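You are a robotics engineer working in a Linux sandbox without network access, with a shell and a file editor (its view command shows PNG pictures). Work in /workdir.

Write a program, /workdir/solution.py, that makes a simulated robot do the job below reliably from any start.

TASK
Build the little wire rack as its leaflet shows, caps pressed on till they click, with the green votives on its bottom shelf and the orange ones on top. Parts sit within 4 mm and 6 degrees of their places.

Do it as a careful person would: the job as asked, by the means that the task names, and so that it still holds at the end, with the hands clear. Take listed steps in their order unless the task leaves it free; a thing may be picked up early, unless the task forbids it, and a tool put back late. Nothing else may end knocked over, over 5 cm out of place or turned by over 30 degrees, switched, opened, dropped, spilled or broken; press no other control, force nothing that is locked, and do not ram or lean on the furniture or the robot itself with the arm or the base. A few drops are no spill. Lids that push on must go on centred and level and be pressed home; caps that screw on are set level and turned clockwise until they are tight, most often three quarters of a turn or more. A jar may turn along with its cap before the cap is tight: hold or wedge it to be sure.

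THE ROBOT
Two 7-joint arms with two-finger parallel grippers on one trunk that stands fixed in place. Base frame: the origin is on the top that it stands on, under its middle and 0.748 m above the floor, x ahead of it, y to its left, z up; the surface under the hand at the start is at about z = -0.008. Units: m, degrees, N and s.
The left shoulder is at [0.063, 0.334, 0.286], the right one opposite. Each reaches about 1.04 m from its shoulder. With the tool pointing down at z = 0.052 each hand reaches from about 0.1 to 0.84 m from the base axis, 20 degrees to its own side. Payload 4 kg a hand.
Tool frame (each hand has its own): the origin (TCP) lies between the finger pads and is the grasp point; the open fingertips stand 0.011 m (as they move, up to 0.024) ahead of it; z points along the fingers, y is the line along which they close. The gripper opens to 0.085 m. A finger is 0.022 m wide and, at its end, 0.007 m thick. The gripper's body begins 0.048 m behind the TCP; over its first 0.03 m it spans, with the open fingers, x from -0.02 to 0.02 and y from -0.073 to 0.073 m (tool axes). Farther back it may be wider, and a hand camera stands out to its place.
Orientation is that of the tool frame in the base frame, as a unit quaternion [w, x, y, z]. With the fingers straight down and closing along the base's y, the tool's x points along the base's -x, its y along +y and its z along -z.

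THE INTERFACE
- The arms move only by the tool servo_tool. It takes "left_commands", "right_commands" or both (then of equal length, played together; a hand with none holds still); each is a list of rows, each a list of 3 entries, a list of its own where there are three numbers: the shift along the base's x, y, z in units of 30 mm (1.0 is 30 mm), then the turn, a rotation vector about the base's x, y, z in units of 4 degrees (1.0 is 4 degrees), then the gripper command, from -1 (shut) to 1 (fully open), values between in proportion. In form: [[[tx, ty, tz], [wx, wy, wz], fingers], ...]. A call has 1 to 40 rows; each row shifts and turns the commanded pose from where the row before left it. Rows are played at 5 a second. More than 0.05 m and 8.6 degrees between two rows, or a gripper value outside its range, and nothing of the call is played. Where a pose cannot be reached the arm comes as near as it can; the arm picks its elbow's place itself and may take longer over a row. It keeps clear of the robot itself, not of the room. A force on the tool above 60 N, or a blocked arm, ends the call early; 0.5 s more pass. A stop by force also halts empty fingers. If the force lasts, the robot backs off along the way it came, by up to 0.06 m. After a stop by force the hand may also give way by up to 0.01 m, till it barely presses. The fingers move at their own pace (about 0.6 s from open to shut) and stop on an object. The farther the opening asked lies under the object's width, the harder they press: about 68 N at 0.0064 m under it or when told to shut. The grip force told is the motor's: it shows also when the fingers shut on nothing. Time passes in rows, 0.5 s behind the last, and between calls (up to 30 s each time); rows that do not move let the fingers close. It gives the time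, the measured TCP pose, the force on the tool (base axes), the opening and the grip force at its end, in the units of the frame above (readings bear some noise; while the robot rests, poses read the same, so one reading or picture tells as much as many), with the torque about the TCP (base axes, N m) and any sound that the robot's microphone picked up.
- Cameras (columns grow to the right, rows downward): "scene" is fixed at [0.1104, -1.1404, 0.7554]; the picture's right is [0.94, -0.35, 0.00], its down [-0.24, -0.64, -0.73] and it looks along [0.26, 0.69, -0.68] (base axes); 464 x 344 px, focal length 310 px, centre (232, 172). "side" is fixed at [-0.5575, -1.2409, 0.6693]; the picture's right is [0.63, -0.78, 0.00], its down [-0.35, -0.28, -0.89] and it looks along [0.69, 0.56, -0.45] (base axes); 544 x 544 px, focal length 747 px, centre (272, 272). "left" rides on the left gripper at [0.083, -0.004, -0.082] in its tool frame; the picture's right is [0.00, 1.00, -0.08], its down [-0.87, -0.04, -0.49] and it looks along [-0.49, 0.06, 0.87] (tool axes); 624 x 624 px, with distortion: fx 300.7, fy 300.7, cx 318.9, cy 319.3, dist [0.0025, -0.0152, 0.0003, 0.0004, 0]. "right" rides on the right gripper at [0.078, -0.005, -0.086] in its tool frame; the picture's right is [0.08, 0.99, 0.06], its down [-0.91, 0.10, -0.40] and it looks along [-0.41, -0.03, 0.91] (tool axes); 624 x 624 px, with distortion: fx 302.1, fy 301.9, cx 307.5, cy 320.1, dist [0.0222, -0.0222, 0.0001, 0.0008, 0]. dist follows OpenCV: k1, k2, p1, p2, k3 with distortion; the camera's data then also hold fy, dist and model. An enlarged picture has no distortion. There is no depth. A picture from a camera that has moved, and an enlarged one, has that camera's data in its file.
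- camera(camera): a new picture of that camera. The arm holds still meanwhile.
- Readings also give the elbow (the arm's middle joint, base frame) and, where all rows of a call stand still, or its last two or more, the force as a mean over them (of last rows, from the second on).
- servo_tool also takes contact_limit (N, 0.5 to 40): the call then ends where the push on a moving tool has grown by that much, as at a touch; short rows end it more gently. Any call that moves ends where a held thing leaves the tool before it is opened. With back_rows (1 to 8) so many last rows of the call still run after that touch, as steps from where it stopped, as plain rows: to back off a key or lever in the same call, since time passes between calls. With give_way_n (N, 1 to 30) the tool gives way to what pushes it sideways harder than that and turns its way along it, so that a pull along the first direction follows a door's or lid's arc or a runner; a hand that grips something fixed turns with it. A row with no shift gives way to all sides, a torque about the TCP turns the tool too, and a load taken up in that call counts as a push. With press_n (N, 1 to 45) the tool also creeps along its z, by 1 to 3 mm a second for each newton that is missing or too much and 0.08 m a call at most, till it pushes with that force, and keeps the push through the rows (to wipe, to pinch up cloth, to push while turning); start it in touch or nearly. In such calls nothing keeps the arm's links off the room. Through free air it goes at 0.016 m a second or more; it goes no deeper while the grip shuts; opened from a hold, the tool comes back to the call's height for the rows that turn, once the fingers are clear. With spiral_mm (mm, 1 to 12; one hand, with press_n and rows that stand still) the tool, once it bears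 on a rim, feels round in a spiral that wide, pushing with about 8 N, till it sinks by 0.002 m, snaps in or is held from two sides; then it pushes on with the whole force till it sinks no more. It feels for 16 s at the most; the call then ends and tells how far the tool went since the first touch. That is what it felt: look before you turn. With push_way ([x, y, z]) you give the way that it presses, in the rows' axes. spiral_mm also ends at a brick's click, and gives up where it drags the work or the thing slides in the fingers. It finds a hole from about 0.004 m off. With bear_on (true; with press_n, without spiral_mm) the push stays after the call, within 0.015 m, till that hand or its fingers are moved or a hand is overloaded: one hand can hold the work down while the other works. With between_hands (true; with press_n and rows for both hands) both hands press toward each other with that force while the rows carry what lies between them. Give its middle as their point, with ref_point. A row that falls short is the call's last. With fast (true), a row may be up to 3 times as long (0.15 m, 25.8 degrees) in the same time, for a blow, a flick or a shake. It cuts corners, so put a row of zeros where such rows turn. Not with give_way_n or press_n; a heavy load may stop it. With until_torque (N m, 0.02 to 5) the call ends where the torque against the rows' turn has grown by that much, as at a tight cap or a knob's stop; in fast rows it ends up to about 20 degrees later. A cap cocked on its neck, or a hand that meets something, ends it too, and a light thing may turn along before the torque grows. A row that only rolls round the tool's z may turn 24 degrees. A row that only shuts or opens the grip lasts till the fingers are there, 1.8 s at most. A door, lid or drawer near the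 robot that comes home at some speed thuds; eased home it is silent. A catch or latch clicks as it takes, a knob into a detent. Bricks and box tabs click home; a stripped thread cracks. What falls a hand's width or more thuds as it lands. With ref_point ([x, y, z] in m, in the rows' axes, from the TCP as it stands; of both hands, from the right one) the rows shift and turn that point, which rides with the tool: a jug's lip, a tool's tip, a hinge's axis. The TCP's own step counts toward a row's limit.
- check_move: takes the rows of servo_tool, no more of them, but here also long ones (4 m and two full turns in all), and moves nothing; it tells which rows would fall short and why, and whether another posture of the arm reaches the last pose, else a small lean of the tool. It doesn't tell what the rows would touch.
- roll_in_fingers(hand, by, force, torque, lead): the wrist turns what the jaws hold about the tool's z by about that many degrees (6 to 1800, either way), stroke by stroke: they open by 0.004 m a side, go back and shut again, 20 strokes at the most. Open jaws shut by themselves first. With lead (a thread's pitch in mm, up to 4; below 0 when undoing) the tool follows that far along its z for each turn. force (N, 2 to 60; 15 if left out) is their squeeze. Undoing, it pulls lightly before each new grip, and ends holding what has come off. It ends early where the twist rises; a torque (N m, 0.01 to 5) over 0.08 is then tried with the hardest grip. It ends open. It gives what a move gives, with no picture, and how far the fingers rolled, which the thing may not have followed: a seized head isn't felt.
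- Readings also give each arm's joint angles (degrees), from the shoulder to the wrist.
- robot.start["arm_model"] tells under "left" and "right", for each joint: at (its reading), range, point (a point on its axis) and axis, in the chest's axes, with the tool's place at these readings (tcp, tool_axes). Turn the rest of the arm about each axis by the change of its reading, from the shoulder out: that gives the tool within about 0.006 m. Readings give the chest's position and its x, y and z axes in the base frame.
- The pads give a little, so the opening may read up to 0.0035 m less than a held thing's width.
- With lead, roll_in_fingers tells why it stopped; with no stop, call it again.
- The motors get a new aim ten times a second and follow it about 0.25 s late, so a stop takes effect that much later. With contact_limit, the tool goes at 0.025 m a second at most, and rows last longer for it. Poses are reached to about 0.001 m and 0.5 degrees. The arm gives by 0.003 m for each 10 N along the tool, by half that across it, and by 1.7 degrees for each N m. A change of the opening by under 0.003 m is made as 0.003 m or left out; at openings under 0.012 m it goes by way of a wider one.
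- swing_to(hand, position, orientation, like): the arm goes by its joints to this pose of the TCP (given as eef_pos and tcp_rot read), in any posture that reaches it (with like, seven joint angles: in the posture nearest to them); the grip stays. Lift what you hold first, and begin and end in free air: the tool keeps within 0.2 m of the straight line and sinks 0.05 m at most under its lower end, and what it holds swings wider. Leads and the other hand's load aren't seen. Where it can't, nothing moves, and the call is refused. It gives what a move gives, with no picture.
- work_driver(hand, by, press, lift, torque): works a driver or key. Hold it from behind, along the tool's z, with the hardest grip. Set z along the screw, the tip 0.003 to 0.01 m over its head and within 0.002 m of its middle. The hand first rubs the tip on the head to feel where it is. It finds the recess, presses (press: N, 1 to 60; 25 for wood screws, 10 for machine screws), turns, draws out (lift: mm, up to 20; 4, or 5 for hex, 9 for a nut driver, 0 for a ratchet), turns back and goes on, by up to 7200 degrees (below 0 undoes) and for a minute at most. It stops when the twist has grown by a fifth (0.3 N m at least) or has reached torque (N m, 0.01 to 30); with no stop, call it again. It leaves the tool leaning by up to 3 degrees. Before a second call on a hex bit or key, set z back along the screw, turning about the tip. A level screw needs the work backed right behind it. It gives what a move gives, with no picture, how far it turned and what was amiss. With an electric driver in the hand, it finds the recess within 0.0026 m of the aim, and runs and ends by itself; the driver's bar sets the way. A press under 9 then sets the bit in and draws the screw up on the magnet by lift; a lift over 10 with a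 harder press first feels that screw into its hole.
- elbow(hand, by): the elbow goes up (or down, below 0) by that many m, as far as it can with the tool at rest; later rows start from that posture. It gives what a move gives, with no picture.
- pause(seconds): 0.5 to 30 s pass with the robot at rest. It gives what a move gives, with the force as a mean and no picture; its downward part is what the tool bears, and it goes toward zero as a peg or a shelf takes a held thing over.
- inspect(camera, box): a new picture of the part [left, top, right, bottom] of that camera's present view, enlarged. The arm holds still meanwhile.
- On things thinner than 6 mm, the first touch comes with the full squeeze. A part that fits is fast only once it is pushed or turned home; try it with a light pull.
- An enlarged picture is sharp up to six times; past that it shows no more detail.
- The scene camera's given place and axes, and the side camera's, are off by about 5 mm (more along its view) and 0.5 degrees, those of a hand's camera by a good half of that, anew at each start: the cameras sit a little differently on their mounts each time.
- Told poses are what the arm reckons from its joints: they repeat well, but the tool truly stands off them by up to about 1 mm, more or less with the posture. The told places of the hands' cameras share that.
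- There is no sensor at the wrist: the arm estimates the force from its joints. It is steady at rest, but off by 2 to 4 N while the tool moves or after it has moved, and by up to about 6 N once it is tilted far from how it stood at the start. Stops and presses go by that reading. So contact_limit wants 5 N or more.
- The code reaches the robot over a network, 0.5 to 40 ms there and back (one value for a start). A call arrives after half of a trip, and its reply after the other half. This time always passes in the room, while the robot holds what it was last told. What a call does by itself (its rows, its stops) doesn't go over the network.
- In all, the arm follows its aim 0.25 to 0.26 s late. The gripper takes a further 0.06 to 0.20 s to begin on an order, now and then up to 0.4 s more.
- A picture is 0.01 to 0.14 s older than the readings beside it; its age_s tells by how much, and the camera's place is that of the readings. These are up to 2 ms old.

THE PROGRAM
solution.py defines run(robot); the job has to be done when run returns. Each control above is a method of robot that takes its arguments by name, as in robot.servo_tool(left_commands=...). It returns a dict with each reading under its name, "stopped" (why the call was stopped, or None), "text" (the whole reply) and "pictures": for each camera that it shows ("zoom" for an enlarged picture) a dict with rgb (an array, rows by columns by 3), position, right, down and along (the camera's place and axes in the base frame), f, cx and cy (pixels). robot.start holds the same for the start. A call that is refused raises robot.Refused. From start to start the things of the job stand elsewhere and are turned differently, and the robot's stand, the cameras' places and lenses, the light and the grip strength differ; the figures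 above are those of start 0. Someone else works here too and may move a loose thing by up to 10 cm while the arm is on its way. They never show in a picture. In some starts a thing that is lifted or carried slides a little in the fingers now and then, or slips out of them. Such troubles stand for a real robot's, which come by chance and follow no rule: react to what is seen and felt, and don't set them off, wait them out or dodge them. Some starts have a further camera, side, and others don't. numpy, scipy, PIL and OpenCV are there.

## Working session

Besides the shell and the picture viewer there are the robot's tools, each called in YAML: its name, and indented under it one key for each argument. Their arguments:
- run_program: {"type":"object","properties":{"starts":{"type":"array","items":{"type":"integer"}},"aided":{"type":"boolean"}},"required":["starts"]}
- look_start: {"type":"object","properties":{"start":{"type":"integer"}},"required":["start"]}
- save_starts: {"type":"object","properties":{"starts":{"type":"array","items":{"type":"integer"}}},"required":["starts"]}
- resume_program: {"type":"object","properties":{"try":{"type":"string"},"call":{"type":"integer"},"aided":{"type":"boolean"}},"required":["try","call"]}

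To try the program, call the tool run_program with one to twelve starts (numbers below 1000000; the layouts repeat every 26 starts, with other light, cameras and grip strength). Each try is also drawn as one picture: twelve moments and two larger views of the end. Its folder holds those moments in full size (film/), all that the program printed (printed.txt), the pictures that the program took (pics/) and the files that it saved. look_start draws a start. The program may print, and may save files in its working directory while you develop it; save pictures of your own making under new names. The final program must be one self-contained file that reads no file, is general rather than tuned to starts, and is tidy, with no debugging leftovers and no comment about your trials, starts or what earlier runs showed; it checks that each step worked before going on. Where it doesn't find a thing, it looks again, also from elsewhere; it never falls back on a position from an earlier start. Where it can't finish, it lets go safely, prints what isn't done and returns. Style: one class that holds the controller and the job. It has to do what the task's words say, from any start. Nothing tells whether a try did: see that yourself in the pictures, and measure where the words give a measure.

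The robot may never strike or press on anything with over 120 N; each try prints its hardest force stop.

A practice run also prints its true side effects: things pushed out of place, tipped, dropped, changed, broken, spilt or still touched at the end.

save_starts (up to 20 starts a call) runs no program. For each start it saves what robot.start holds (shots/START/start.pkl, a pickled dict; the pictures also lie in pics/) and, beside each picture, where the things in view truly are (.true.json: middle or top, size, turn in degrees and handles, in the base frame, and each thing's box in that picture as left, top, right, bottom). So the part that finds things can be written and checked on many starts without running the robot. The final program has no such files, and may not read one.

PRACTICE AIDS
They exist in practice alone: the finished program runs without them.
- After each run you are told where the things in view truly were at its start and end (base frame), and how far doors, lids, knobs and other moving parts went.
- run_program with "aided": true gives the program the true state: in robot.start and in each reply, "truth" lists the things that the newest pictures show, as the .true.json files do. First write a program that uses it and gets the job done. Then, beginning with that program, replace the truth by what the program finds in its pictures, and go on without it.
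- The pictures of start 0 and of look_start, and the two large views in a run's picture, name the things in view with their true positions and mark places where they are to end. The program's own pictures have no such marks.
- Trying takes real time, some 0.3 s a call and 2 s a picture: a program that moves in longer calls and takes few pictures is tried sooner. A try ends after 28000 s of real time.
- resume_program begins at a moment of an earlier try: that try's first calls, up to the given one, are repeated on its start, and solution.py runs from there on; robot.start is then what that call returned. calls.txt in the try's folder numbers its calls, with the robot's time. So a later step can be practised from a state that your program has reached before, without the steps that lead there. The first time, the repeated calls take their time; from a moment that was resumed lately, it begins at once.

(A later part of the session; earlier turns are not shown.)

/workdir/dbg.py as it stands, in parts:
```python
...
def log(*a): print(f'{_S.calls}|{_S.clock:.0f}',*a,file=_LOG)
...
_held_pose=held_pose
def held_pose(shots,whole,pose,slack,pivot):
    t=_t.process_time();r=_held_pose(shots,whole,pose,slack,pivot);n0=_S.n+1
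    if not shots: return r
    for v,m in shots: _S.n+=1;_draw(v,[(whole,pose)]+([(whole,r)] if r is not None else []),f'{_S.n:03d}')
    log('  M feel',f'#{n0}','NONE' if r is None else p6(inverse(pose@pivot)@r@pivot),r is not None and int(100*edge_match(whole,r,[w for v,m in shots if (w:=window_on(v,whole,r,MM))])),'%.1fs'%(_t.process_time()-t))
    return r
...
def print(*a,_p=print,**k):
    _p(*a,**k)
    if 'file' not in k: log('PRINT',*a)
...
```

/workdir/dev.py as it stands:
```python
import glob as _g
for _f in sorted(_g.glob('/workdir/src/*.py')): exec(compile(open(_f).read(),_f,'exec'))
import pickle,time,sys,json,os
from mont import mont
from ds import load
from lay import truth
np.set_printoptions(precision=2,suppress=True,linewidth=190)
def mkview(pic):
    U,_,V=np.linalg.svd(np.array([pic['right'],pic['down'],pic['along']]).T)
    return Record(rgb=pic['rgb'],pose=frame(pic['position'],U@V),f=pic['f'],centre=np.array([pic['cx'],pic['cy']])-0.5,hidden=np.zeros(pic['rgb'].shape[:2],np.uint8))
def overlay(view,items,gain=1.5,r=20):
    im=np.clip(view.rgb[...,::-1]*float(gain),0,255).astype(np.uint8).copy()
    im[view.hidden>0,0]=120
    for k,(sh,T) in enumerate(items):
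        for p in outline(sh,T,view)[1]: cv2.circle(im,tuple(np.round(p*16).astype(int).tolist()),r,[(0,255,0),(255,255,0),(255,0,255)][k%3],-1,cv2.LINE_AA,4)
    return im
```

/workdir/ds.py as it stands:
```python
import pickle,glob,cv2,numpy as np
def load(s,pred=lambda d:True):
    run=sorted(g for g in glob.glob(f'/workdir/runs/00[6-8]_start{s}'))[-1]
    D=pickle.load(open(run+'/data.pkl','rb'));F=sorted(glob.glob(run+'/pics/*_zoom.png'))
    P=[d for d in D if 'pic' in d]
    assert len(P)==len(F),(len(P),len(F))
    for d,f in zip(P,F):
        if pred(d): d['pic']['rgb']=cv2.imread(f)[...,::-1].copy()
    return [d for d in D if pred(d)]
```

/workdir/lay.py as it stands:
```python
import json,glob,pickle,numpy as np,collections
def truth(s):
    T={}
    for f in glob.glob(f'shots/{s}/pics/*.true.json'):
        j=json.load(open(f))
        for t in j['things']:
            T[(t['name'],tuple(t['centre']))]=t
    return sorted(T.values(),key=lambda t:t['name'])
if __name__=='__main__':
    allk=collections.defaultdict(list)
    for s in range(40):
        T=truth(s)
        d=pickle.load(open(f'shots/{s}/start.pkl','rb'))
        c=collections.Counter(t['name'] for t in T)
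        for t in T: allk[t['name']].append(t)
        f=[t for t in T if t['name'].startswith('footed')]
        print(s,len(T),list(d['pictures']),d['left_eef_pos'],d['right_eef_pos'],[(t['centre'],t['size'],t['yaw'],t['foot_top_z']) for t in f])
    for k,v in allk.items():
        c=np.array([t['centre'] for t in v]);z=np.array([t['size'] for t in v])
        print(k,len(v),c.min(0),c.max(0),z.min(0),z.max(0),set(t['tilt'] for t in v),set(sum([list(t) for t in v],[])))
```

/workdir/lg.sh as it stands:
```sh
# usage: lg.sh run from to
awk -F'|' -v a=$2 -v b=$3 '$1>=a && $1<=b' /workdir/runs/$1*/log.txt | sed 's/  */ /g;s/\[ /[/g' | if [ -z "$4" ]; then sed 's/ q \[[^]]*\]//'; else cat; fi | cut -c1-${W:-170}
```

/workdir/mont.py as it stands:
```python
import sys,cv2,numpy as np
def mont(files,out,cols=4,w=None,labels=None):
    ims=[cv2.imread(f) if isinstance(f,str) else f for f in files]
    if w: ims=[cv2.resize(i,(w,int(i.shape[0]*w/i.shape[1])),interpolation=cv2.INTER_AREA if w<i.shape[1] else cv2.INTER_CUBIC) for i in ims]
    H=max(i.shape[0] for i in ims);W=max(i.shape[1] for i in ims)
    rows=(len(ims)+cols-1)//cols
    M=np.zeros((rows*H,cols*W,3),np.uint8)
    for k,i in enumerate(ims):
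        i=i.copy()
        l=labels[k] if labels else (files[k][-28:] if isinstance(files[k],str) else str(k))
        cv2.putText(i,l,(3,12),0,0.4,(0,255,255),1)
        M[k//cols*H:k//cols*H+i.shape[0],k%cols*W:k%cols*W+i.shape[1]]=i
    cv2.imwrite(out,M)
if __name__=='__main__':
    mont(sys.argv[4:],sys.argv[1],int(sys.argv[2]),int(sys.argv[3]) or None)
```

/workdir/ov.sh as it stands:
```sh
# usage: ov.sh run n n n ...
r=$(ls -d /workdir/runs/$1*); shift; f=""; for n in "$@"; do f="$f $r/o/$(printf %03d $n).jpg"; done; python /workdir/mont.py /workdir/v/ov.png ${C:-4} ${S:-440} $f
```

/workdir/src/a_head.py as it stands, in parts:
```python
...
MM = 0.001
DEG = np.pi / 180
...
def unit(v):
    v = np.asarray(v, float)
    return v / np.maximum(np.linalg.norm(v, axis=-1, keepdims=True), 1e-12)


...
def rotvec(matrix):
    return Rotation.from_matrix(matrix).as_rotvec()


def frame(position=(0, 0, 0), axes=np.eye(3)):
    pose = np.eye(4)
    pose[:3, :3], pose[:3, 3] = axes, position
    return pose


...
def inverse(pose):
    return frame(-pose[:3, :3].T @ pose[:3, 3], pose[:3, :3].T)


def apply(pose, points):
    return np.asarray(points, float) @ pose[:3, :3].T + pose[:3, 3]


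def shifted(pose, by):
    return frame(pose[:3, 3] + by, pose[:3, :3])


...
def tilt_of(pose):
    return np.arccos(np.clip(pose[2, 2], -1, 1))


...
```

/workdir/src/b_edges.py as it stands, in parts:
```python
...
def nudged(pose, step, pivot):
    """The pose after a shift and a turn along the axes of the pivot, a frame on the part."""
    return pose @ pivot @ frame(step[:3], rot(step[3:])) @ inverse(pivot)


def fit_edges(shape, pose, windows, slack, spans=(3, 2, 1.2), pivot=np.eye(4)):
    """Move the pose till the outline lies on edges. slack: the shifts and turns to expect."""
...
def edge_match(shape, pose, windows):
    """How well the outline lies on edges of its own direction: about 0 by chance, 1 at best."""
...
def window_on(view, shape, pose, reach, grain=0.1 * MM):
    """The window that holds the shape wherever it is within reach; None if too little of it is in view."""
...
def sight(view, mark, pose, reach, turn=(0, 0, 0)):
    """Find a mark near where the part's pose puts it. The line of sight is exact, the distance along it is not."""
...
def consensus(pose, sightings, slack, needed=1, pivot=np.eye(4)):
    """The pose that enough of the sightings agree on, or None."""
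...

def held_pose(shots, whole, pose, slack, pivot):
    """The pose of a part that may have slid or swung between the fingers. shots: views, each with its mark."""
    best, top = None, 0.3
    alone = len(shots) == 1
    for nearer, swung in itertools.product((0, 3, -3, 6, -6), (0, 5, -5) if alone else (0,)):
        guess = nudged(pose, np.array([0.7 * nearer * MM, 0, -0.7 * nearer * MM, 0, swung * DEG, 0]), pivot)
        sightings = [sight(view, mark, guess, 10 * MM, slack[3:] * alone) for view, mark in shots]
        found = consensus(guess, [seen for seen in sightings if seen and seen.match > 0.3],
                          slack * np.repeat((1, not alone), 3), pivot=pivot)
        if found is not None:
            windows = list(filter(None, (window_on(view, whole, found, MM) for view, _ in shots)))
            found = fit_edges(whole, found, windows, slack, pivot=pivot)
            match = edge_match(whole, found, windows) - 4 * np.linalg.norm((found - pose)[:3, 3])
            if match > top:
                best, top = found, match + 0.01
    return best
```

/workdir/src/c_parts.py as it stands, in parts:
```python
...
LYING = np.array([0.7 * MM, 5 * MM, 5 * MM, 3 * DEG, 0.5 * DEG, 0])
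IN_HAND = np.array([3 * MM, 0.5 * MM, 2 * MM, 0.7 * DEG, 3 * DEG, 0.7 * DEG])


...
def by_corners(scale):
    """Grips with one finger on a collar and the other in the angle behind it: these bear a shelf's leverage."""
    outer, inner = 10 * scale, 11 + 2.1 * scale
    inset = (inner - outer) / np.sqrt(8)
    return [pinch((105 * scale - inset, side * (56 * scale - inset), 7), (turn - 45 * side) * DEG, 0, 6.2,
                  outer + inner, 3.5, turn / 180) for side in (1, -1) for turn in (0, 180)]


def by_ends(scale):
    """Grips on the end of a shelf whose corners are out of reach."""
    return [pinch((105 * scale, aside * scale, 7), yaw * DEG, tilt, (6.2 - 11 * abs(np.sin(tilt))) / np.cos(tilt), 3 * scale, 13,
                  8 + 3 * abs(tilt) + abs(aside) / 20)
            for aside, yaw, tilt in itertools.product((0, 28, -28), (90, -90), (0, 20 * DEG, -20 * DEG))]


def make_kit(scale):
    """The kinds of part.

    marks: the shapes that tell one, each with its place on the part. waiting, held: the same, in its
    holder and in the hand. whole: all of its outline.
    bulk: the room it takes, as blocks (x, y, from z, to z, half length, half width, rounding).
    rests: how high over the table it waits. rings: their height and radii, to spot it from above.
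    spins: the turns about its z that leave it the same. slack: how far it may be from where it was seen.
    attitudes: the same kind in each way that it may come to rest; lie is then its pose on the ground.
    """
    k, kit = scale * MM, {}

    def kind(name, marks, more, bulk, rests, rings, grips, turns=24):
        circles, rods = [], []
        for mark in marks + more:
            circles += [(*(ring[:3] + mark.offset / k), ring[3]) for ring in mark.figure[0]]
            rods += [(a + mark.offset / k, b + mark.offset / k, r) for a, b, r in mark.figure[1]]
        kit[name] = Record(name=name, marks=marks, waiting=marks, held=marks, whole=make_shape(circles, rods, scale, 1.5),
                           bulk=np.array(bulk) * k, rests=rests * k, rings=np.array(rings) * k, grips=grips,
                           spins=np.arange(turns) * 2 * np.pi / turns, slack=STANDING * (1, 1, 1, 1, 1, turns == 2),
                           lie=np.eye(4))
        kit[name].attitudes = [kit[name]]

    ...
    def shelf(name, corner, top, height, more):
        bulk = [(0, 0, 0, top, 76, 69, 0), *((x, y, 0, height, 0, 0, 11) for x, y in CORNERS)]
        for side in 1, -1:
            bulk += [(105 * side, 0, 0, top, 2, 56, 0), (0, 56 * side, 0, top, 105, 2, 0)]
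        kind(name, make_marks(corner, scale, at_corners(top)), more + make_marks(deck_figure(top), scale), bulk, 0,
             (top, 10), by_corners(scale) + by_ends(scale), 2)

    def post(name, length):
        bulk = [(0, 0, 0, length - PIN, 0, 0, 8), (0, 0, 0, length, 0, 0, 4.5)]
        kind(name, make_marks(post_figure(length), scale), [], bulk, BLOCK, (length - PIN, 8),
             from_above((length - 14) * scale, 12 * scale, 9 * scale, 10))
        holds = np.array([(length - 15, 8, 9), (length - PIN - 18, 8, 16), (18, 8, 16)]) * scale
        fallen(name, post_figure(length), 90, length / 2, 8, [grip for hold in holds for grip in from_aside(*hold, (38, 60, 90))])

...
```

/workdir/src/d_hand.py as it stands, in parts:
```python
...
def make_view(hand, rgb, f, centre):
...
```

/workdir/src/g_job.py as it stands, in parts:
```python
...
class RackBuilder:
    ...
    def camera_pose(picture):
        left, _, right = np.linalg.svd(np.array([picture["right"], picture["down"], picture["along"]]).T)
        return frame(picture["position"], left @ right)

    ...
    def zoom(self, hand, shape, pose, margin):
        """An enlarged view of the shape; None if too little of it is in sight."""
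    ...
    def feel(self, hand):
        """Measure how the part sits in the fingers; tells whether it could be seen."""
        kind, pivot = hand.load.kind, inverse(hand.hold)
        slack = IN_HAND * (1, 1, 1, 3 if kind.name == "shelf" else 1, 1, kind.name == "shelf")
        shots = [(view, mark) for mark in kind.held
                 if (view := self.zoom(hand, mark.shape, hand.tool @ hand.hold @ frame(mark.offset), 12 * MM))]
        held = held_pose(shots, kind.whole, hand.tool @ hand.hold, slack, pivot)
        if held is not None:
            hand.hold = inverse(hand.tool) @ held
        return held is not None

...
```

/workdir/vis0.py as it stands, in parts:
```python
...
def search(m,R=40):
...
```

```bash
cd /workdir && cat > rp.py <<'E'
# replay helpers: views and feel cases of a run
from dev import *
import glob,re,types
sys.modules.setdefault('solution',sys.modules['dev'])
def rdir(r): return glob.glob(f'/workdir/runs/{r}*')[0]
def state(r,call=10**9):
    n=max([k for k in (int(os.path.basename(f)[:-4]) for f in glob.glob(rdir(r)+'/st/*.pkl')) if k<=call]);S=Record(**pickle.load(open(f'{rdir(r)}/st/{n}.pkl','rb')));S.kit=make_kit(S.scale);return S
def pview(r,n,hand,width):
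    j=json.load(open(f'{rdir(r)}/pics/{n:03d}_zoom.json'));rgb=cv2.imread(f'{rdir(r)}/pics/{n:03d}_zoom.png')[...,::-1].copy()
    hand.tool=RackBuilder.camera_pose(j)@inverse(hand.told_mount);hand.width=width
    return make_view(hand,rgb,j['f'],(j['cx']-.5,j['cy']-.5))
def feels(r):
    for l in open(rdir(r)+'/log.txt'):
        if m:=re.search(r'PLAN (.*) (right|left) .*tilt (\d+)',l): name,h,tilt=m[1],m[2],int(m[3]);first=True
        if m:=re.search(r' w ([\d.]+) ',l): w=float(m[1])*MM
        if 'M feel' in l and first and name!='shelf':
            first=False;c=int(l.split('|')[0]);S=state(r,c);hand=S.hands[h=='left'];v=pview(r,c+1,hand,w);k=S.kit[name]
            G=[g for g in k.grips if abs(180-tilt_of(g.pose)/DEG-tilt)<1]
            g=max(G,key=lambda g:(s.match if (s:=sight(v,k.held[0],hand.tool@inverse(g.pose),3*MM)) else 0))
            yield Record(run=r,call=c,view=v,kind=k,hold=inverse(g.pose),tool=hand.tool,tilt=tilt,line=l)
E
cat > g2.py <<'E'
from rp import *
ims=[]
for F in feels('018_start33'):
    if F.call!=1199: continue
    P=F.tool@F.hold;res=[]
    for dz in range(0,20,2):
      for sw in (-12,-8,-4,0,4,8,12):
        g=shifted(nudged(P,np.array([0,0,0,0,sw*DEG,0]),inverse(F.hold)),-dz*MM*Z);s=sight(F.view,F.kind.held[0],g,8*MM,(0,0,0))
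        W=[window_on(F.view,F.kind.whole,s.pose,MM)];q=fit_edges(F.kind.whole,s.pose,W,IN_HAND,pivot=inverse(F.hold))
        res.append((edge_match(F.kind.whole,q,W),dz,sw,q))
    for m,dz,sw,q in sorted(res,key=lambda r:-r[0])[:6]:
        d=inverse(P)@q;print(round(m,2),dz,sw,d[:3,3]/MM,rotvec(d[:3,:3])/DEG);ims.append(overlay(F.view,[(F.kind.whole,q)]))
mont(ims[:2],'v/a.png',2,620)
E
python g2.py
```

```text
Traceback (most recent call last):
  File "/workdir/g2.py", line 3, in <module>
    for F in feels('018_start33'):
             ~~~~~^^^^^^^^^^^^^^^
  File "/workdir/rp.py", line 17, in feels
    first=False;c=int(l.split('|')[0]);S=state(r,c);hand=S.hands[h=='left'];v=pview(r,c+1,hand,w);k=S.kit[name]
                                                                              ~~~~~^^^^^^^^^^^^^^
  File "/workdir/rp.py", line 9, in pview
    j=json.load(open(f'{rdir(r)}/pics/{n:03d}_zoom.json'));rgb=cv2.imread(f'{rdir(r)}/pics/{n:03d}_zoom.png')[...,::-1].copy()
                ~~~~^^^^^^^^^^^^^^^^^^^^^^^^^^^^^^^^^^^^^
FileNotFoundError: [Errno 2] No such file or directory: '/workdir/runs/018_start33/pics/148_zoom.json'
```

View /workdir/v/a.png

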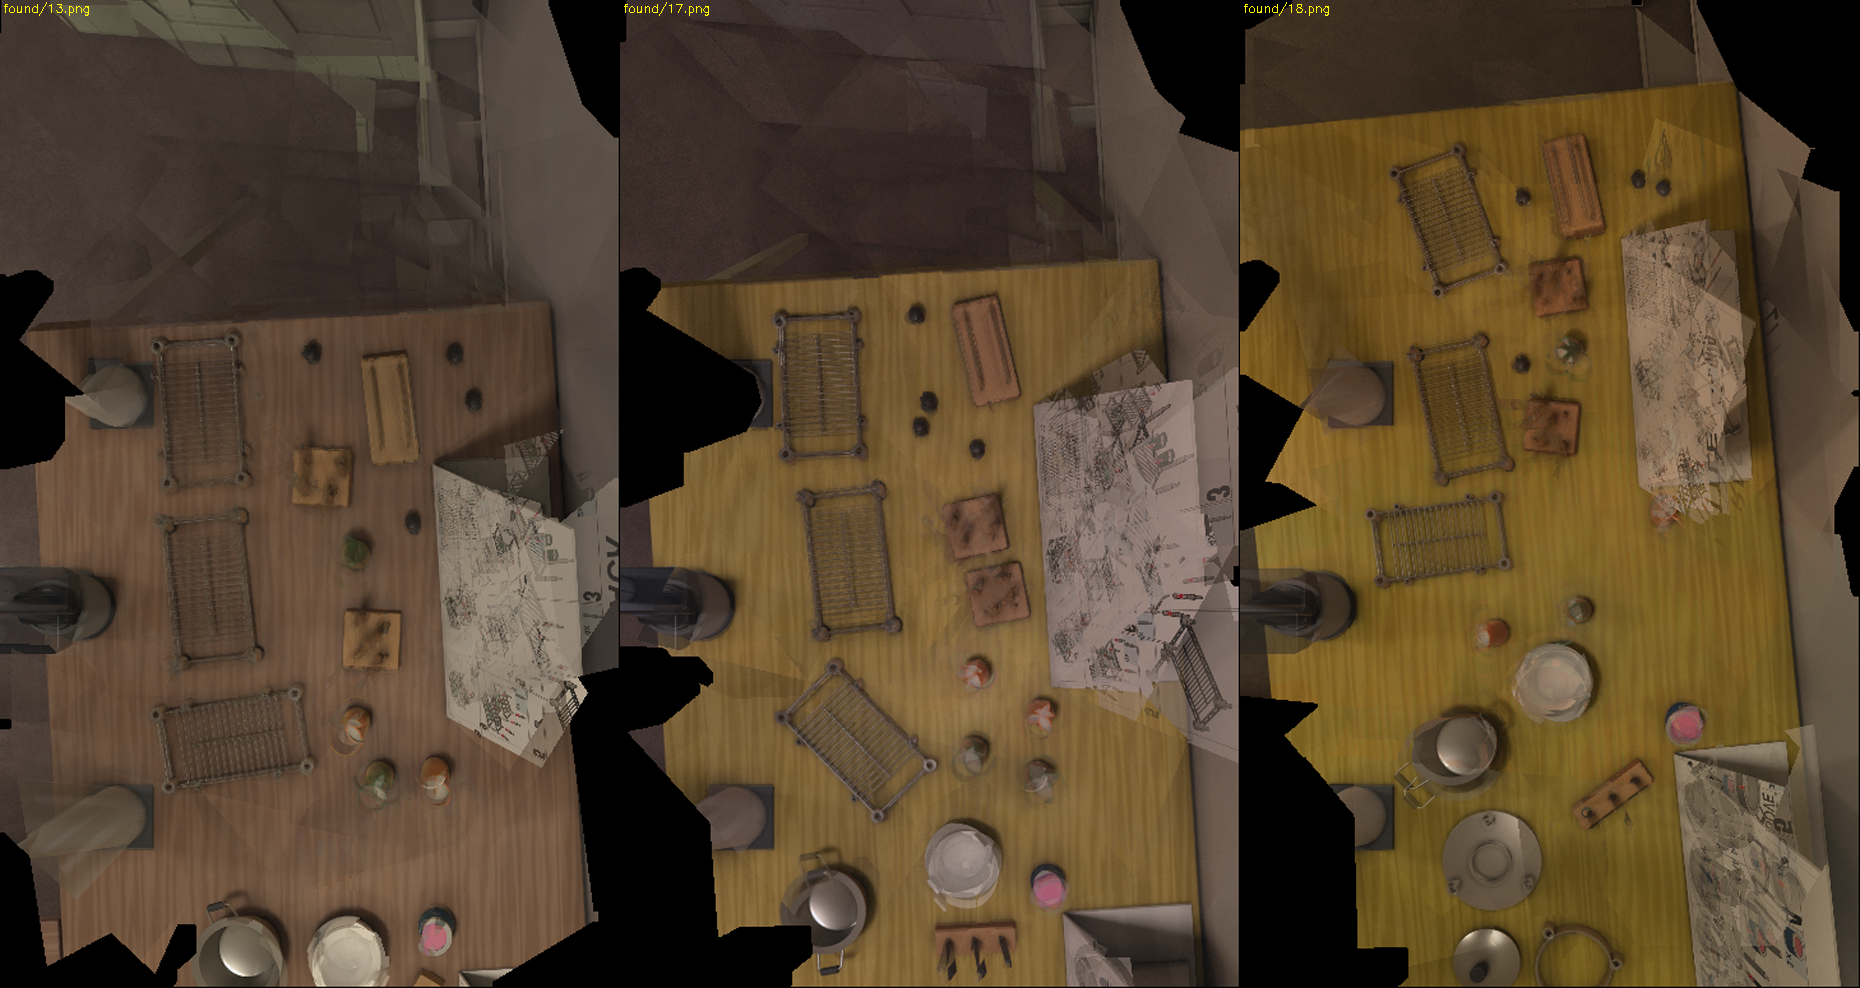

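```bash
cd /workdir && ls runs/018_start33/pics | grep zoom.png | sort -n | sed 's/_zoom.png//' | tr '\n' ' ' | cut -c1-1900; echo; grep 'M feel' runs/018_start33/log.txt | cut -d'|' -f1 | tr '\n' ' '; df -h /workdir | tail -1; du -sh runs
```

```text
013 014 015 016 017 018 019 020 025 026 027 028 029 030 035 036 037 038 039 040 045 046 047 048 049 050 055 056 057 058 059 060 064 065 066 067 068 069 074 075 076 077 078 079 084 085 086 087 088 089 099 100 101 102 103 104 105 106 111 112 113 114 115 116 121 122 123 124 125 126 130 131 132 133 134 135 142 143 144 145 156 165 166 174 178 188 189 196 201 210 211 218 222 231 232 239 243 244 245 246 251 260 267 271 280 287 291 292 293 294 298 299 300 301 306 307 308 309 310 311 322 323 324 325 326 327 331 332 333 334 335 336 340 341 342 343 344 345 349 350 351 352 353 354 359 360 361 362 366 367 368 369 373 374 375 376 377 386 387 388 389 399 400 401 402 406 407 408 409 413 422 423 429 434 442 443 450 454 462 463 470 474 483 484 491 495 496 497 498 502 503 504 505 509 510 511 512 513 522 523 524 525 534 535 536 537 541 542 543 544 549 557 558 597 605 606 641 650 651 667 668 684 685 711 712 713 714 715 716 720 721 722 723 724 725 729 730 731 732 733 734 738 739 740 741 742 743 747 748 749 750 754 763 764 780 781 798 799 825 826 827 828 829 830 834 835 836 837 838 839 843 844 845 846 847 848 852 853 854 855 856 857 861 862 863 864 868 877 878 894 895 912 913 938 939 940 941 942 943 947 948 949 950 951 952 956 957 958 959 960 961 965 966 967 968 969 970 974 975 976 977 981 989 990 1012 1020 1021 1037 1038 1055 1056 1081 1082 1083 1084 1085 1086 1090 1091 1092 1093 1094 1095 1099 1100 1101 1102 1103 1104 1108 1109 1110 1111 1112 1113 1117 1118 1119 1120 1124 1132 1133 1171 1172 1173 1174 1178 1182 1190 1200 1204 1208 1216 1225 1229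 1230 1231 1232 1236 1244 1250 1255 1263 1271 1279 1295 1296 1297 1298 1299 1300 1304 1305 1306 1307 1308 1309 1313 1314 1315 1316 1317 1318 1326 1327 1328 1329 1330 1331 1340 1341 1342 1343 1344 1348 1352 1353 1354 1355 1356 1357 1361 1362 1363 1364 1365 1366 1370 1371 1372 1373 1374 1375 1379 1380 1381 1382 1383 1384 1388 1389 1390 1391 1392 1396

147 166 185 204 230 248 351 383 402 421 441 480 512 558 601 617 634 710 727 744 821 838 855 931 961 978 995 1071 1181 1199 1207 1215 1339 /dev/vda        252G  5.5G   76G   7% /
3.8G	runs
```

```bash
cd /workdir && python - <<'E'
s=open('rp.py').read()
s=s.replace("def pview(r,n,hand,width):\n","""import functools
@functools.cache
def picno(r):
    C=[int(l.split()[0]) for l in open(rdir(r)+'/calls.txt') if 'inspect' in l]
    return dict(zip(C,sorted(int(os.path.basename(f).split('_')[0]) for f in glob.glob(rdir(r)+'/pics/*_zoom.png'))))
def pview(r,n,hand,width):
    n=picno(r)[n]
""").replace("pview(r,c+1,hand,w)","pview(r,c,hand,w)")
open('rp.py','w').write(s)
E
python g2.py
```

```text
0.4 16 0 [  2.02  -0.62 -17.28] [0.09 0.2  0.97]
0.4 14 -4 [ -0.68  -1.35 -16.21] [-0.64  3.34 -0.05]
0.39 14 -8 [ -0.97  -0.81 -15.71] [-1.16  7.77 -0.73]
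0.38 16 -4 [ -0.71  -1.2  -16.34] [-0.22  3.23 -0.31]
0.38 18 0 [  2.05  -0.55 -17.41] [ 0.42 -0.23  0.34]
0.37 12 0 [  3.61   0.01 -14.11] [ 0.53 -0.67  0.09]
```

View /workdir/v/a.png

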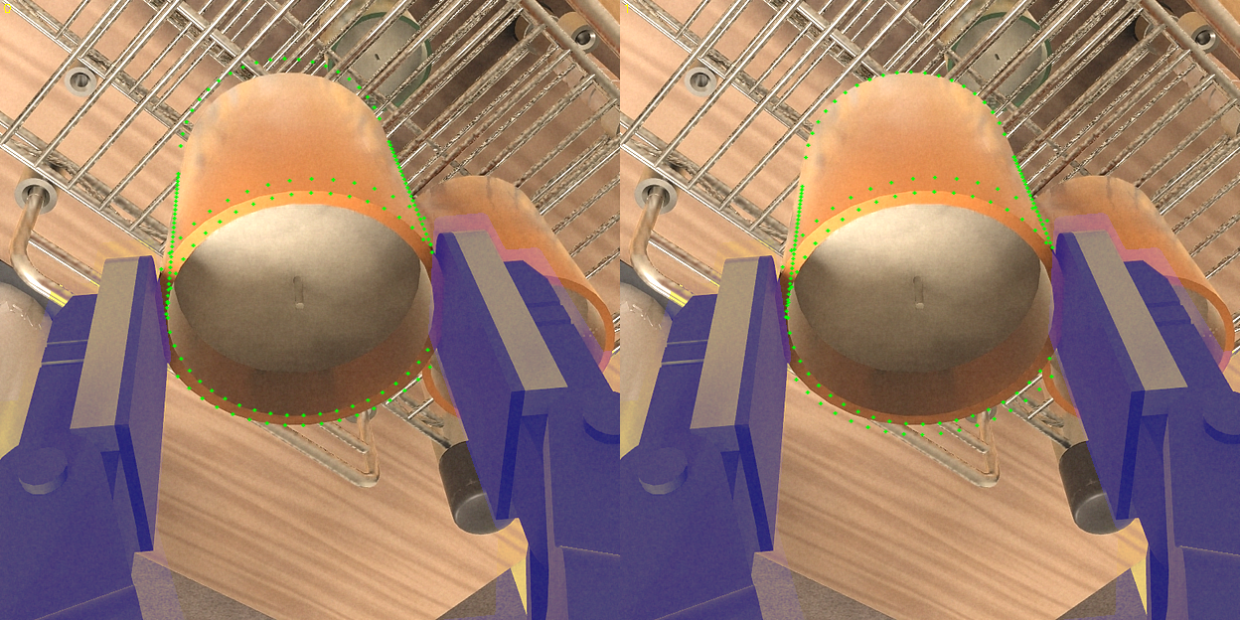

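```bash
cd /workdir && sed -i 's/for sw in (-12,-8,-4,0,4,8,12)/for sw in range(-28,29,4)/' g2.py && python g2.py; sh lg.sh 018_start33 1203 1228 | grep -v swing | head -40
```

```text
0.4 16 0 [  2.02  -0.62 -17.28] [0.09 0.2  0.97]
0.4 14 -4 [ -0.68  -1.35 -16.21] [-0.64  3.34 -0.05]
0.39 14 -8 [ -0.97  -0.81 -15.71] [-1.16  7.77 -0.73]
0.38 16 -4 [ -0.71  -1.2  -16.34] [-0.22  3.23 -0.31]
0.38 18 0 [  2.05  -0.55 -17.41] [ 0.42 -0.23  0.34]
0.37 12 0 [  3.61   0.01 -14.11] [ 0.53 -0.67  0.09]
1203|1693 servo r [355.8 -275.7 272.8] F [1.4 0.3 -1.9] w 44.4 17.1 
1204|1694 servo r [355.7 -275.5 307.8] F [1.7 0.7 -2.1] w 44.1 16.4 
1206|1696 servo r [353.4 -275.3 322.6] F [1.7 1.0 -1.9] w 44.1 16.1 
1207|1696 M feel #188 NONE False 0.3s
1208|1699 servo r [357.0 -272.9 271.2] F [0.6 0.6 1.8] w 44.1 15.9 
1209|1700 servo r [358.4 -272.4 271.0] F [-1.7 -1.4 21.7] w 44.1 16.4 
1210|1701 servo r [357.6 -272.5 271.2] F [1.2 0.7 0.7] w 44.1 15.6 * {'stopped': 'touch'}
1210|1701 SEAT False [0.5 -0.4 13.5]
1211|1702 servo r [357.1 -271.7 272.1] F [1.5 -0.2 -2.3] w 44.1 16.3 
1212|1703 servo r [357.4 -271.8 307.7] F [1.2 -0.5 -2.8] w 44.1 16.6 
1214|1705 servo r [354.4 -275.3 322.3] F [1.0 1.2 -2.2] w 44.1 16.1 
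1215|1705 M feel #189 [3.6 -0.4 2.4 -0.3 -3.1 -0.0] 34 0.4s
1216|1708 servo r [350.5 -278.4 272.3] F [1.3 0.8 -0.7] w 43.7 16.5 
1217|1709 servo r [353.3 -278.6 271.4] F [0.9 1.5 14.5] w 43.7 16.9 
1218|1710 servo r [352.6 -278.8 271.3] F [0.7 -0.1 -0.2] w 44.1 17.2 * {'stopped': 'touch'}
1218|1710 SEAT False [1.2 0.0 11.4]
1219|1712 servo r [351.2 -278.9 274.8] F [1.9 0.3 -1.8] w 44.1 16.8 
1219|1712 !! put a votive would not go into its place
1219|1712 PRINT Setback: a votive would not go into its place; looking again.
1220|1713 servo r [351.0 -279.5 339.9] F [1.7 0.6 -1.3] w 44.1 16.8 
1222|1718 servo r [518.1 -145.4 108.7] F [2.1 -0.1 -1.9] w 44.1 15.6 
1223|1720 servo r [519.9 -142.0 61.2] F [2.4 0.8 -0.7] w 43.7 16.1 
1224|1722 servo r [521.1 -141.7 61.3] F [-2.1 -0.2 14.2] w 43.7 16.2 
1225|1723 servo r [520.6 -141.6 61.4] F [1.2 0.5 -0.3] w 43.7 15.6 * {'stopped': 'touch'}
1225|1723 SEAT False [0.8 0.3 12.4]
1226|1724 servo r [519.8 -142.3 61.2] F [1.5 1.2 -0.6] w 57.0 0.0 
1227|1727 servo r [518.1 -144.3 121.7] F [1.5 -0.1 -1.1] w 57.0 0.1 
1228|1729 servo r [517.3 -143.9 199.2] F [2.2 0.6 -1.2] w 57.0 0.1 
```

```bash
cd /workdir && cat > g2.py <<'E'
from rp import *
ims=[]
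for F in feels('018_start33'):
    if F.call!=1199: continue
    P=F.tool@F.hold;res=[]
    for dz in range(6,26,2):
      for sw in range(-28,29,4):
       for dx in (-12,-6,0,6,12):
        g=shifted(nudged(P,np.array([dx*MM,0,0,0,sw*DEG,0]),inverse(F.hold)),-dz*MM*Z);s=sight(F.view,F.kind.held[0],g,4*MM,(8*DEG,8*DEG,0))
        W=[window_on(F.view,F.kind.whole,s.pose,MM)];q=s.pose
        res.append((edge_match(F.kind.whole,q,W),dz,sw,q))
    for m,dz,sw,q in sorted(res,key=lambda r:-r[0])[:6]:
        d=inverse(P)@q;print(round(m,2),dz,sw,d[:3,3]/MM,rotvec(d[:3,:3])/DEG, apply(inverse(F.tool)@q,.0515*Z)/MM,apply(F.hold,.0515*Z)/MM);ims.append(overlay(F.view,[(F.kind.whole,q)]))
mont(ims[:2],'v/a.png',2,500)
E
python g2.py
```

```text
0.53 20 0 [ -2.56  -0.86 -21.65] [-0.95  0.56  0.  ] [-2.05  0.   17.46] [ 0.   0.  -4.2]
0.45 24 0 [ -2.54  -0.16 -21.82] [-0.26  0.47  0.  ] [-2.12 -0.07 17.62] [ 0.   0.  -4.2]
0.45 22 0 [ -1.96  -0.08 -21.04] [-0.19  0.32  0.  ] [-1.67 -0.08 16.85] [ 0.   0.  -4.2]
0.4 18 -4 [ -0.67  -1.33 -16.13] [-0.61  3.37  0.02] [ 2.36  0.78 12.02] [ 0.   0.  -4.2]
0.39 20 0 [ -0.14  -0.41 -19.89] [-0.2 -0.5 -0. ] [-0.59  0.23 15.7 ] [ 0.   0.  -4.2]
0.39 14 -4 [ -0.65  -1.48 -16.19] [-0.77  3.28  0.02] [ 2.3   0.79 12.08] [ 0.   0.  -4.2]
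```

View /workdir/v/a.png

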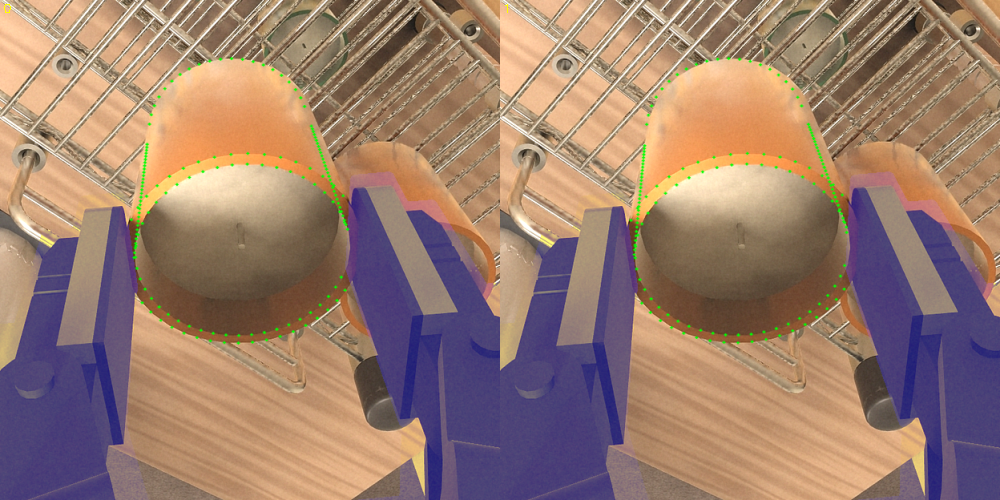

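```bash
cd /workdir && python - <<'E'
p='src/b_edges.py';s=open(p).read()
s=s[:s.index("def held_pose")]+'''def held_pose(shots, kind, pose, tool):
    """The pose of a part that may have slid down between the fingers. shots: views, each with its mark."""
    best, top, alone = None, 0.3, len(kind.held) == 1
    across = unit(np.cross(tool[:3, 1], Z))
    pivot = inverse(pose) @ frame(tool[:3, 3], np.c_[across, np.cross(Z, across), Z])
    for slid in np.arange(0, 0.035 if alone else 0.01, 0.004):
        guess, slack = shifted(pose, -slid * Z), kind.play * (1, 1, 6 if slid else 1, 1, 1, 1)
        sightings = [sight(view, mark, guess, 5 * MM if alone else 12 * MM, slack[3:] * alone) for view, mark in shots]
        found = consensus(guess, [seen for seen in sightings if seen and seen.match > 0.3], slack, pivot=pivot)
        if found is not None:
            windows = list(filter(None, (window_on(view, kind.whole, found, MM) for view, _ in shots)))
            found = found if alone else fit_edges(kind.whole, found, windows, slack, pivot=pivot)
            match = edge_match(kind.whole, found, windows) - 0.05 * bool(slid)
            if match > top:
                best, top = found, match
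    return best
'''
open(p,'w').write(s)
p='src/c_parts.py';s=open(p).read()
s=s.replace("IN_HAND = np.array([3 * MM, 0.5 * MM, 2 * MM, 0.7 * DEG, 3 * DEG, 0.7 * DEG])\n","")
s=s.replace("def kind(name, marks, more, bulk, rests, rings, grips, turns=24):","def kind(name, marks, more, bulk, rests, rings, grips, turns=24, sway=(0, 0, 0)):")
s=s.replace("                           lie=np.eye(4))","                           play=np.r_[0.8 * MM, 0.5 * MM, 0.6 * MM, np.multiply(sway, DEG)], lie=np.eye(4))")
s=s.replace("by_corners(scale) + by_ends(scale), 2)","by_corners(scale) + by_ends(scale), 2, (2, 3, 0.7))")
s=s.replace("12 * scale, 9 * scale, 10))","12 * scale, 9 * scale, 10), sway=(0.7, 3, 0))")
s=s.replace("slack: how far it may be from where it was seen.","slack, play: how far it may be from where it was\n    seen, on the table and in the hand.")
open(p,'w').write(s)
p='src/g_job.py';s=open(p).read()
old=s[s.index("        kind, pivot = hand.load.kind, inverse(hand.hold)"):s.index("        if held is not None:")]
s=s.replace(old,'''        kind, pose = hand.load.kind, hand.tool @ hand.hold
        shots = [(view, mark) for mark in kind.held if (view := self.zoom(hand, mark.shape, pose @ frame(mark.offset), 14 * MM))]
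        held = held_pose(shots, kind, hand.tool @ hand.hold, hand.tool)
''')
open(p,'w').write(s)
s=open('dbg.py').read()
s=s.replace("def held_pose(shots,whole,pose,slack,pivot):\n    t=_t.process_time();r=_held_pose(shots,whole,pose,slack,pivot)","def held_pose(shots,kind,pose,tool):\n    whole,pivot=kind.whole,inverse(pose)@tool;t=_t.process_time();r=_held_pose(shots,kind,pose,tool)")
open('dbg.py','w').write(s)
E
cat > g3.py <<'E'
from rp import *
for r in sys.argv[1:]:
  for F in feels(r):
    P=F.tool@F.hold;t=time.time();q=held_pose([(F.view,F.kind.held[0])],F.kind,P,F.tool)
    d=inverse(P)@q if q is not None else np.eye(4)*np.nan
    print(r[-2:],F.call,F.kind.name[:3],F.tilt,(d[:3,3]/MM).round(1),q is not None and (rotvec(d[:3,:3])/DEG).round(1),q is not None and round(edge_match(F.kind.whole,q,[window_on(F.view,F.kind.whole,q,MM)]),2))
E
python g3.py 018_start33 018_start26 | sed 's/  */ /g'
```

```text
33 147 lon 0 [ 0.5 -0.4 0. ] [-0.2 -0.2 0. ] 0.6
33 166 lon 0 [-0.4 0.1 -0. ] [ 0.1 0.2 -0. ] 0.72
33 185 lon 0 [-0.2 -0.2 0.1] [-0.1 0.1 -0. ] 0.5
33 204 lon 0 [-0.4 -0. -0. ] [-0. 0.2 -0. ] 0.47
33 230 vot 0 [-1.1 -0.1 0.4] [-0. 0. -0.] 0.5
33 248 vot 0 [-0.4 -0. -0.4] [0. 0. 0.] 0.56
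33 383 sho 0 [nan nan nan] False False
33 402 sho 0 [ 1.1 -0.2 -0. ] [-0.1 -0.7 -0. ] 0.55
33 421 sho 0 [ 0.2 -0.2 0. ] [-0.2 -0.1 0. ] 0.45
33 441 sho 9 [-0.6 -0.2 0. ] [-0.1 0.3 -0. ] 0.43
33 512 cap 0 [ 0.6 0. -0.2] [ 0. -0. -0.] 0.61
33 558 cap 0 [ 0.3 -0. 0. ] [ 0. 0. -0.] 0.61
33 601 cap 0 [-0.3 -0.1 0.5] [ 0. -0. 0.] 0.36
33 710 cap 0 [ 0.1 -0.1 0. ] [-0. 0. -0.] 0.67
33 821 cap 0 [-0.1 -0. 0.8] [ 0. -0. -0.] 0.67
33 931 cap 9 [-0.1 -0. 0.2] [-0. 0. -0.] 0.53
33 961 cap 0 [ 0.2 -0. 0.5] [-0. 0. -0.] 0.61
33 1071 cap 0 [-0.3 -0. 0.3] [ 0. -0. 0.] 0.63
33 1181 vot 0 [-0.7 -0. 0.3] [ 0. -0. -0.] 0.44
33 1199 vot 0 [ -1. 0.1 -20. ] [ 0. -0. 0.] 0.37
33 1339 vot 0 [-0.5 -0. 0.3] [0. 0. 0.] 0.38
26 139 cap 27 [ 0.7 -0. -0.3] [0. 0. 0.] 0.68
26 164 lon 0 [ 1.1 -0.2 -0. ] [-0.1 -0.5 0. ] 0.5
26 183 lon 0 [ 0.5 -0. -0. ] [-0. -0.2 0. ] 0.64
26 202 lon 0 [-1.1 -0.1 0. ] [-0. 0.5 -0. ] 0.58
26 221 lon 0 [ 0.1 -0.4 -0.1] [-0.2 -0.1 0. ] 0.59
26 247 vot 0 [ 0.1 -0. -0.1] [-0. -0. -0.] 0.52
26 265 vot 0 [ 0.1 0. -0. ] [ 0. -0. -0.] 0.61
26 336 sho 0 [ 0.1 0.1 -0. ] [ 0.1 -0.1 -0. ] 0.64
26 355 sho 0 [-0. -0.1 -1.7] [-0.1 0. -0. ] 0.51
26 376 sho 0 [ 0.4 -0.1 0. ] [-0.1 -0.2 0. ] 0.78
26 396 sho 0 [ 0.7 -0.1 -0. ] [-0. -0.4 -0. ] 0.58
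26 467 cap 0 [-0.1 0. -1.3] [-0. -0. 0.] 0.71
26 508 cap 0 [-0.3 0. -0.8] [0. 0. 0.] 0.68
26 622 cap 0 [-0.1 0. 1.3] [-0. 0. 0.] 0.69
26 735 cap 0 [ 0.5 0. -0.2] [ 0. 0. -0.] 0.66
26 848 cap 0 [ 0.1 0. -1.4] [ 0. -0. -0.] 0.66
26 962 cap 0 [ 0.4 0. -0.1] [-0. -0. -0.] 0.7
26 1079 cap 0 [ 0.4 -0. -0.1] [ 0. -0. 0.] 0.68
```

```bash
cd /workdir && python - <<'E'
p='src/b_edges.py';s=open(p).read()
s=s[:s.index("def held_pose")]+'''def held_pose(shots, kind, pose, tool):
    """The pose of a part that may have slid down between the fingers. shots: views, each with its mark."""
    alone, sightings = len(kind.held) == 1, []
    for view, mark in shots:
        tries = [sight(view, mark, shifted(pose, -slid * MM * Z), 5 * MM if alone else 12 * MM, kind.play[3:] * alone)
                 for slid in range(0, 35 if alone else 10, 3)]
        sightings += sorted((seen for seen in tries if seen and seen.match > 0.35), key=lambda seen: seen.match)[-1:]
    across = unit(np.cross(tool[:3, 1], Z))
    pivot = inverse(pose) @ frame(tool[:3, 3], np.c_[across, np.cross(Z, across), Z])
    found = consensus(pose, sightings, kind.play, pivot=pivot)
    if found is None or np.linalg.norm(((found - pose) @ pivot)[:3, 3]) > 1.8 * MM:
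        found = consensus(pose, sightings, kind.play * (1, 1, 40, 1, 1, 1), pivot=pivot)
    if found is None or alone:
        return found
    windows = [window for view, _ in shots if (window := window_on(view, kind.whole, found, MM))]
    return fit_edges(kind.whole, found, windows, kind.play, pivot=pivot)
'''
open(p,'w').write(s)
E
python g3.py 018_start33 018_start26 | sed 's/  */ /g' | paste - - ; sh lg.sh 018_start33 383 384; grep -h -A1 "PLAN shelf\|feel" runs/018*/log.txt | grep -A3 "PLAN shelf" | grep feel
```

```text
33 147 lon 0 [ 0.5 -0.4 0. ] [-0.2 -0.2 0. ] 0.6	33 166 lon 0 [-0.4 0.1 -0. ] [ 0.1 0.2 -0. ] 0.72
33 185 lon 0 [-0.2 -0.2 0.1] [-0.1 0.1 -0. ] 0.5	33 204 lon 0 [-0.4 -0. -0. ] [-0. 0.2 -0. ] 0.47
33 230 vot 0 [-1.1 -0.1 0.4] [-0. 0. -0.] 0.5	33 248 vot 0 [-0.2 0. -0. ] [0. 0. 0.] 0.41
33 383 sho 0 [-0.4 -0.2 0.1] [-0.1 0.2 -0. ] 0.29	33 402 sho 0 [ 1.1 -0.2 -0. ] [-0.1 -0.7 -0. ] 0.55
33 421 sho 0 [ 0.2 -0.2 0. ] [-0.2 -0.1 0. ] 0.45	33 441 sho 9 [-0.6 -0.2 0. ] [-0.1 0.3 -0. ] 0.43
33 512 cap 0 [ 0.6 0. -0.2] [ 0. -0. -0.] 0.61	33 558 cap 0 [ 0.3 -0. 0. ] [ 0. 0. -0.] 0.61
33 601 cap 0 [-0.3 -0.1 0.5] [ 0. -0. 0.] 0.36	33 710 cap 0 [ 0.1 -0.1 0. ] [-0. 0. -0.] 0.67
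33 821 cap 0 [-0.4 -0.1 0.3] [ 0. -0. -0.] 0.57	33 931 cap 9 [-0.1 -0. 0.2] [-0. 0. -0.] 0.52
33 961 cap 0 [ 0. -0. 0.2] [-0. 0. -0.] 0.54	33 1071 cap 0 [-0.3 -0. 0.3] [ 0. -0. 0.] 0.63
33 1181 vot 0 [-0.7 -0. 0.3] [ 0. -0. -0.] 0.44	33 1199 vot 0 [ -0.6 0.1 -19.1] [ 0. -0. 0.] 0.28
33 1339 vot 0 [-0.5 -0. 0.3] [0. 0. 0.] 0.38	26 139 cap 27 [ 0.7 -0. -0.3] [0. 0. 0.] 0.68
26 164 lon 0 [ 1.1 -0.2 -0. ] [-0.1 -0.5 0. ] 0.5	26 183 lon 0 [ 0.5 -0. -0. ] [-0. -0.2 0. ] 0.64
26 202 lon 0 [-1.1 -0.1 0. ] [-0. 0.5 -0. ] 0.58	26 221 lon 0 [ 0.1 -0.4 -0.1] [-0.2 -0.1 0. ] 0.59
26 247 vot 0 [ 0.1 -0. -0.1] [-0. -0. -0.] 0.52	26 265 vot 0 [ 0.1 0. -0. ] [ 0. -0. -0.] 0.61
26 336 sho 0 [ 0.1 0.2 -0. ] [ 0.1 -0.1 -0. ] 0.64	26 355 sho 0 [ 0.7 -0.1 -0.1] [-0.1 -0.4 0. ] 0.44
26 376 sho 0 [ 0.4 -0.1 0. ] [-0.1 -0.2 0. ] 0.78	26 396 sho 0 [ 0.7 -0.1 -0. ] [-0. -0.4 -0. ] 0.58
26 467 cap 0 [ 0.5 0. -0.3] [-0. -0. 0.] 0.52	26 508 cap 0 [ 0.1 -0. -0.2] [0. 0. 0.] 0.58
26 622 cap 0 [-0.7 0. 0.5] [-0. 0. 0.] 0.56	26 735 cap 0 [ 0.5 0. -0.2] [ 0. 0. -0.] 0.66
26 848 cap 0 [ 0.8 0. -0.4] [ 0. -0. -0.] 0.61	26 962 cap 0 [ 0.4 0. -0.1] [-0. -0. -0.] 0.7
26 1079 cap 0 [ 0.4 -0. -0.1] [ 0. -0. 0.] 0.68	
383|448 M feel #71 [-0.8 0.2 -0.8 0.0 0.3 0.0] 57 0.6s
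384|448 M put #72 [-0.1 0.3 0.0 0.0 0.0 0.0] 62/0.0/3
304|374   M feel #48 [-0.6 -0.5  0.2 -0.0  0.1 -1.2] 42 0.8s
433|574   M feel #87 NONE False 0.4s
351|403   M feel #58 [-0.1  0.3 -0.4 -0.1  0.0  0.8] 33 0.9s
480|581   M feel #99 [-1.3 -0.0 -0.4  0.5  0.5 -0.6] 39 0.8s
```

```bash
cd /workdir && C=5 S=380 sh ov.sh 018_start26 48 49 50 51 52 87 88 89 90 91
```

```text
(no output)
```

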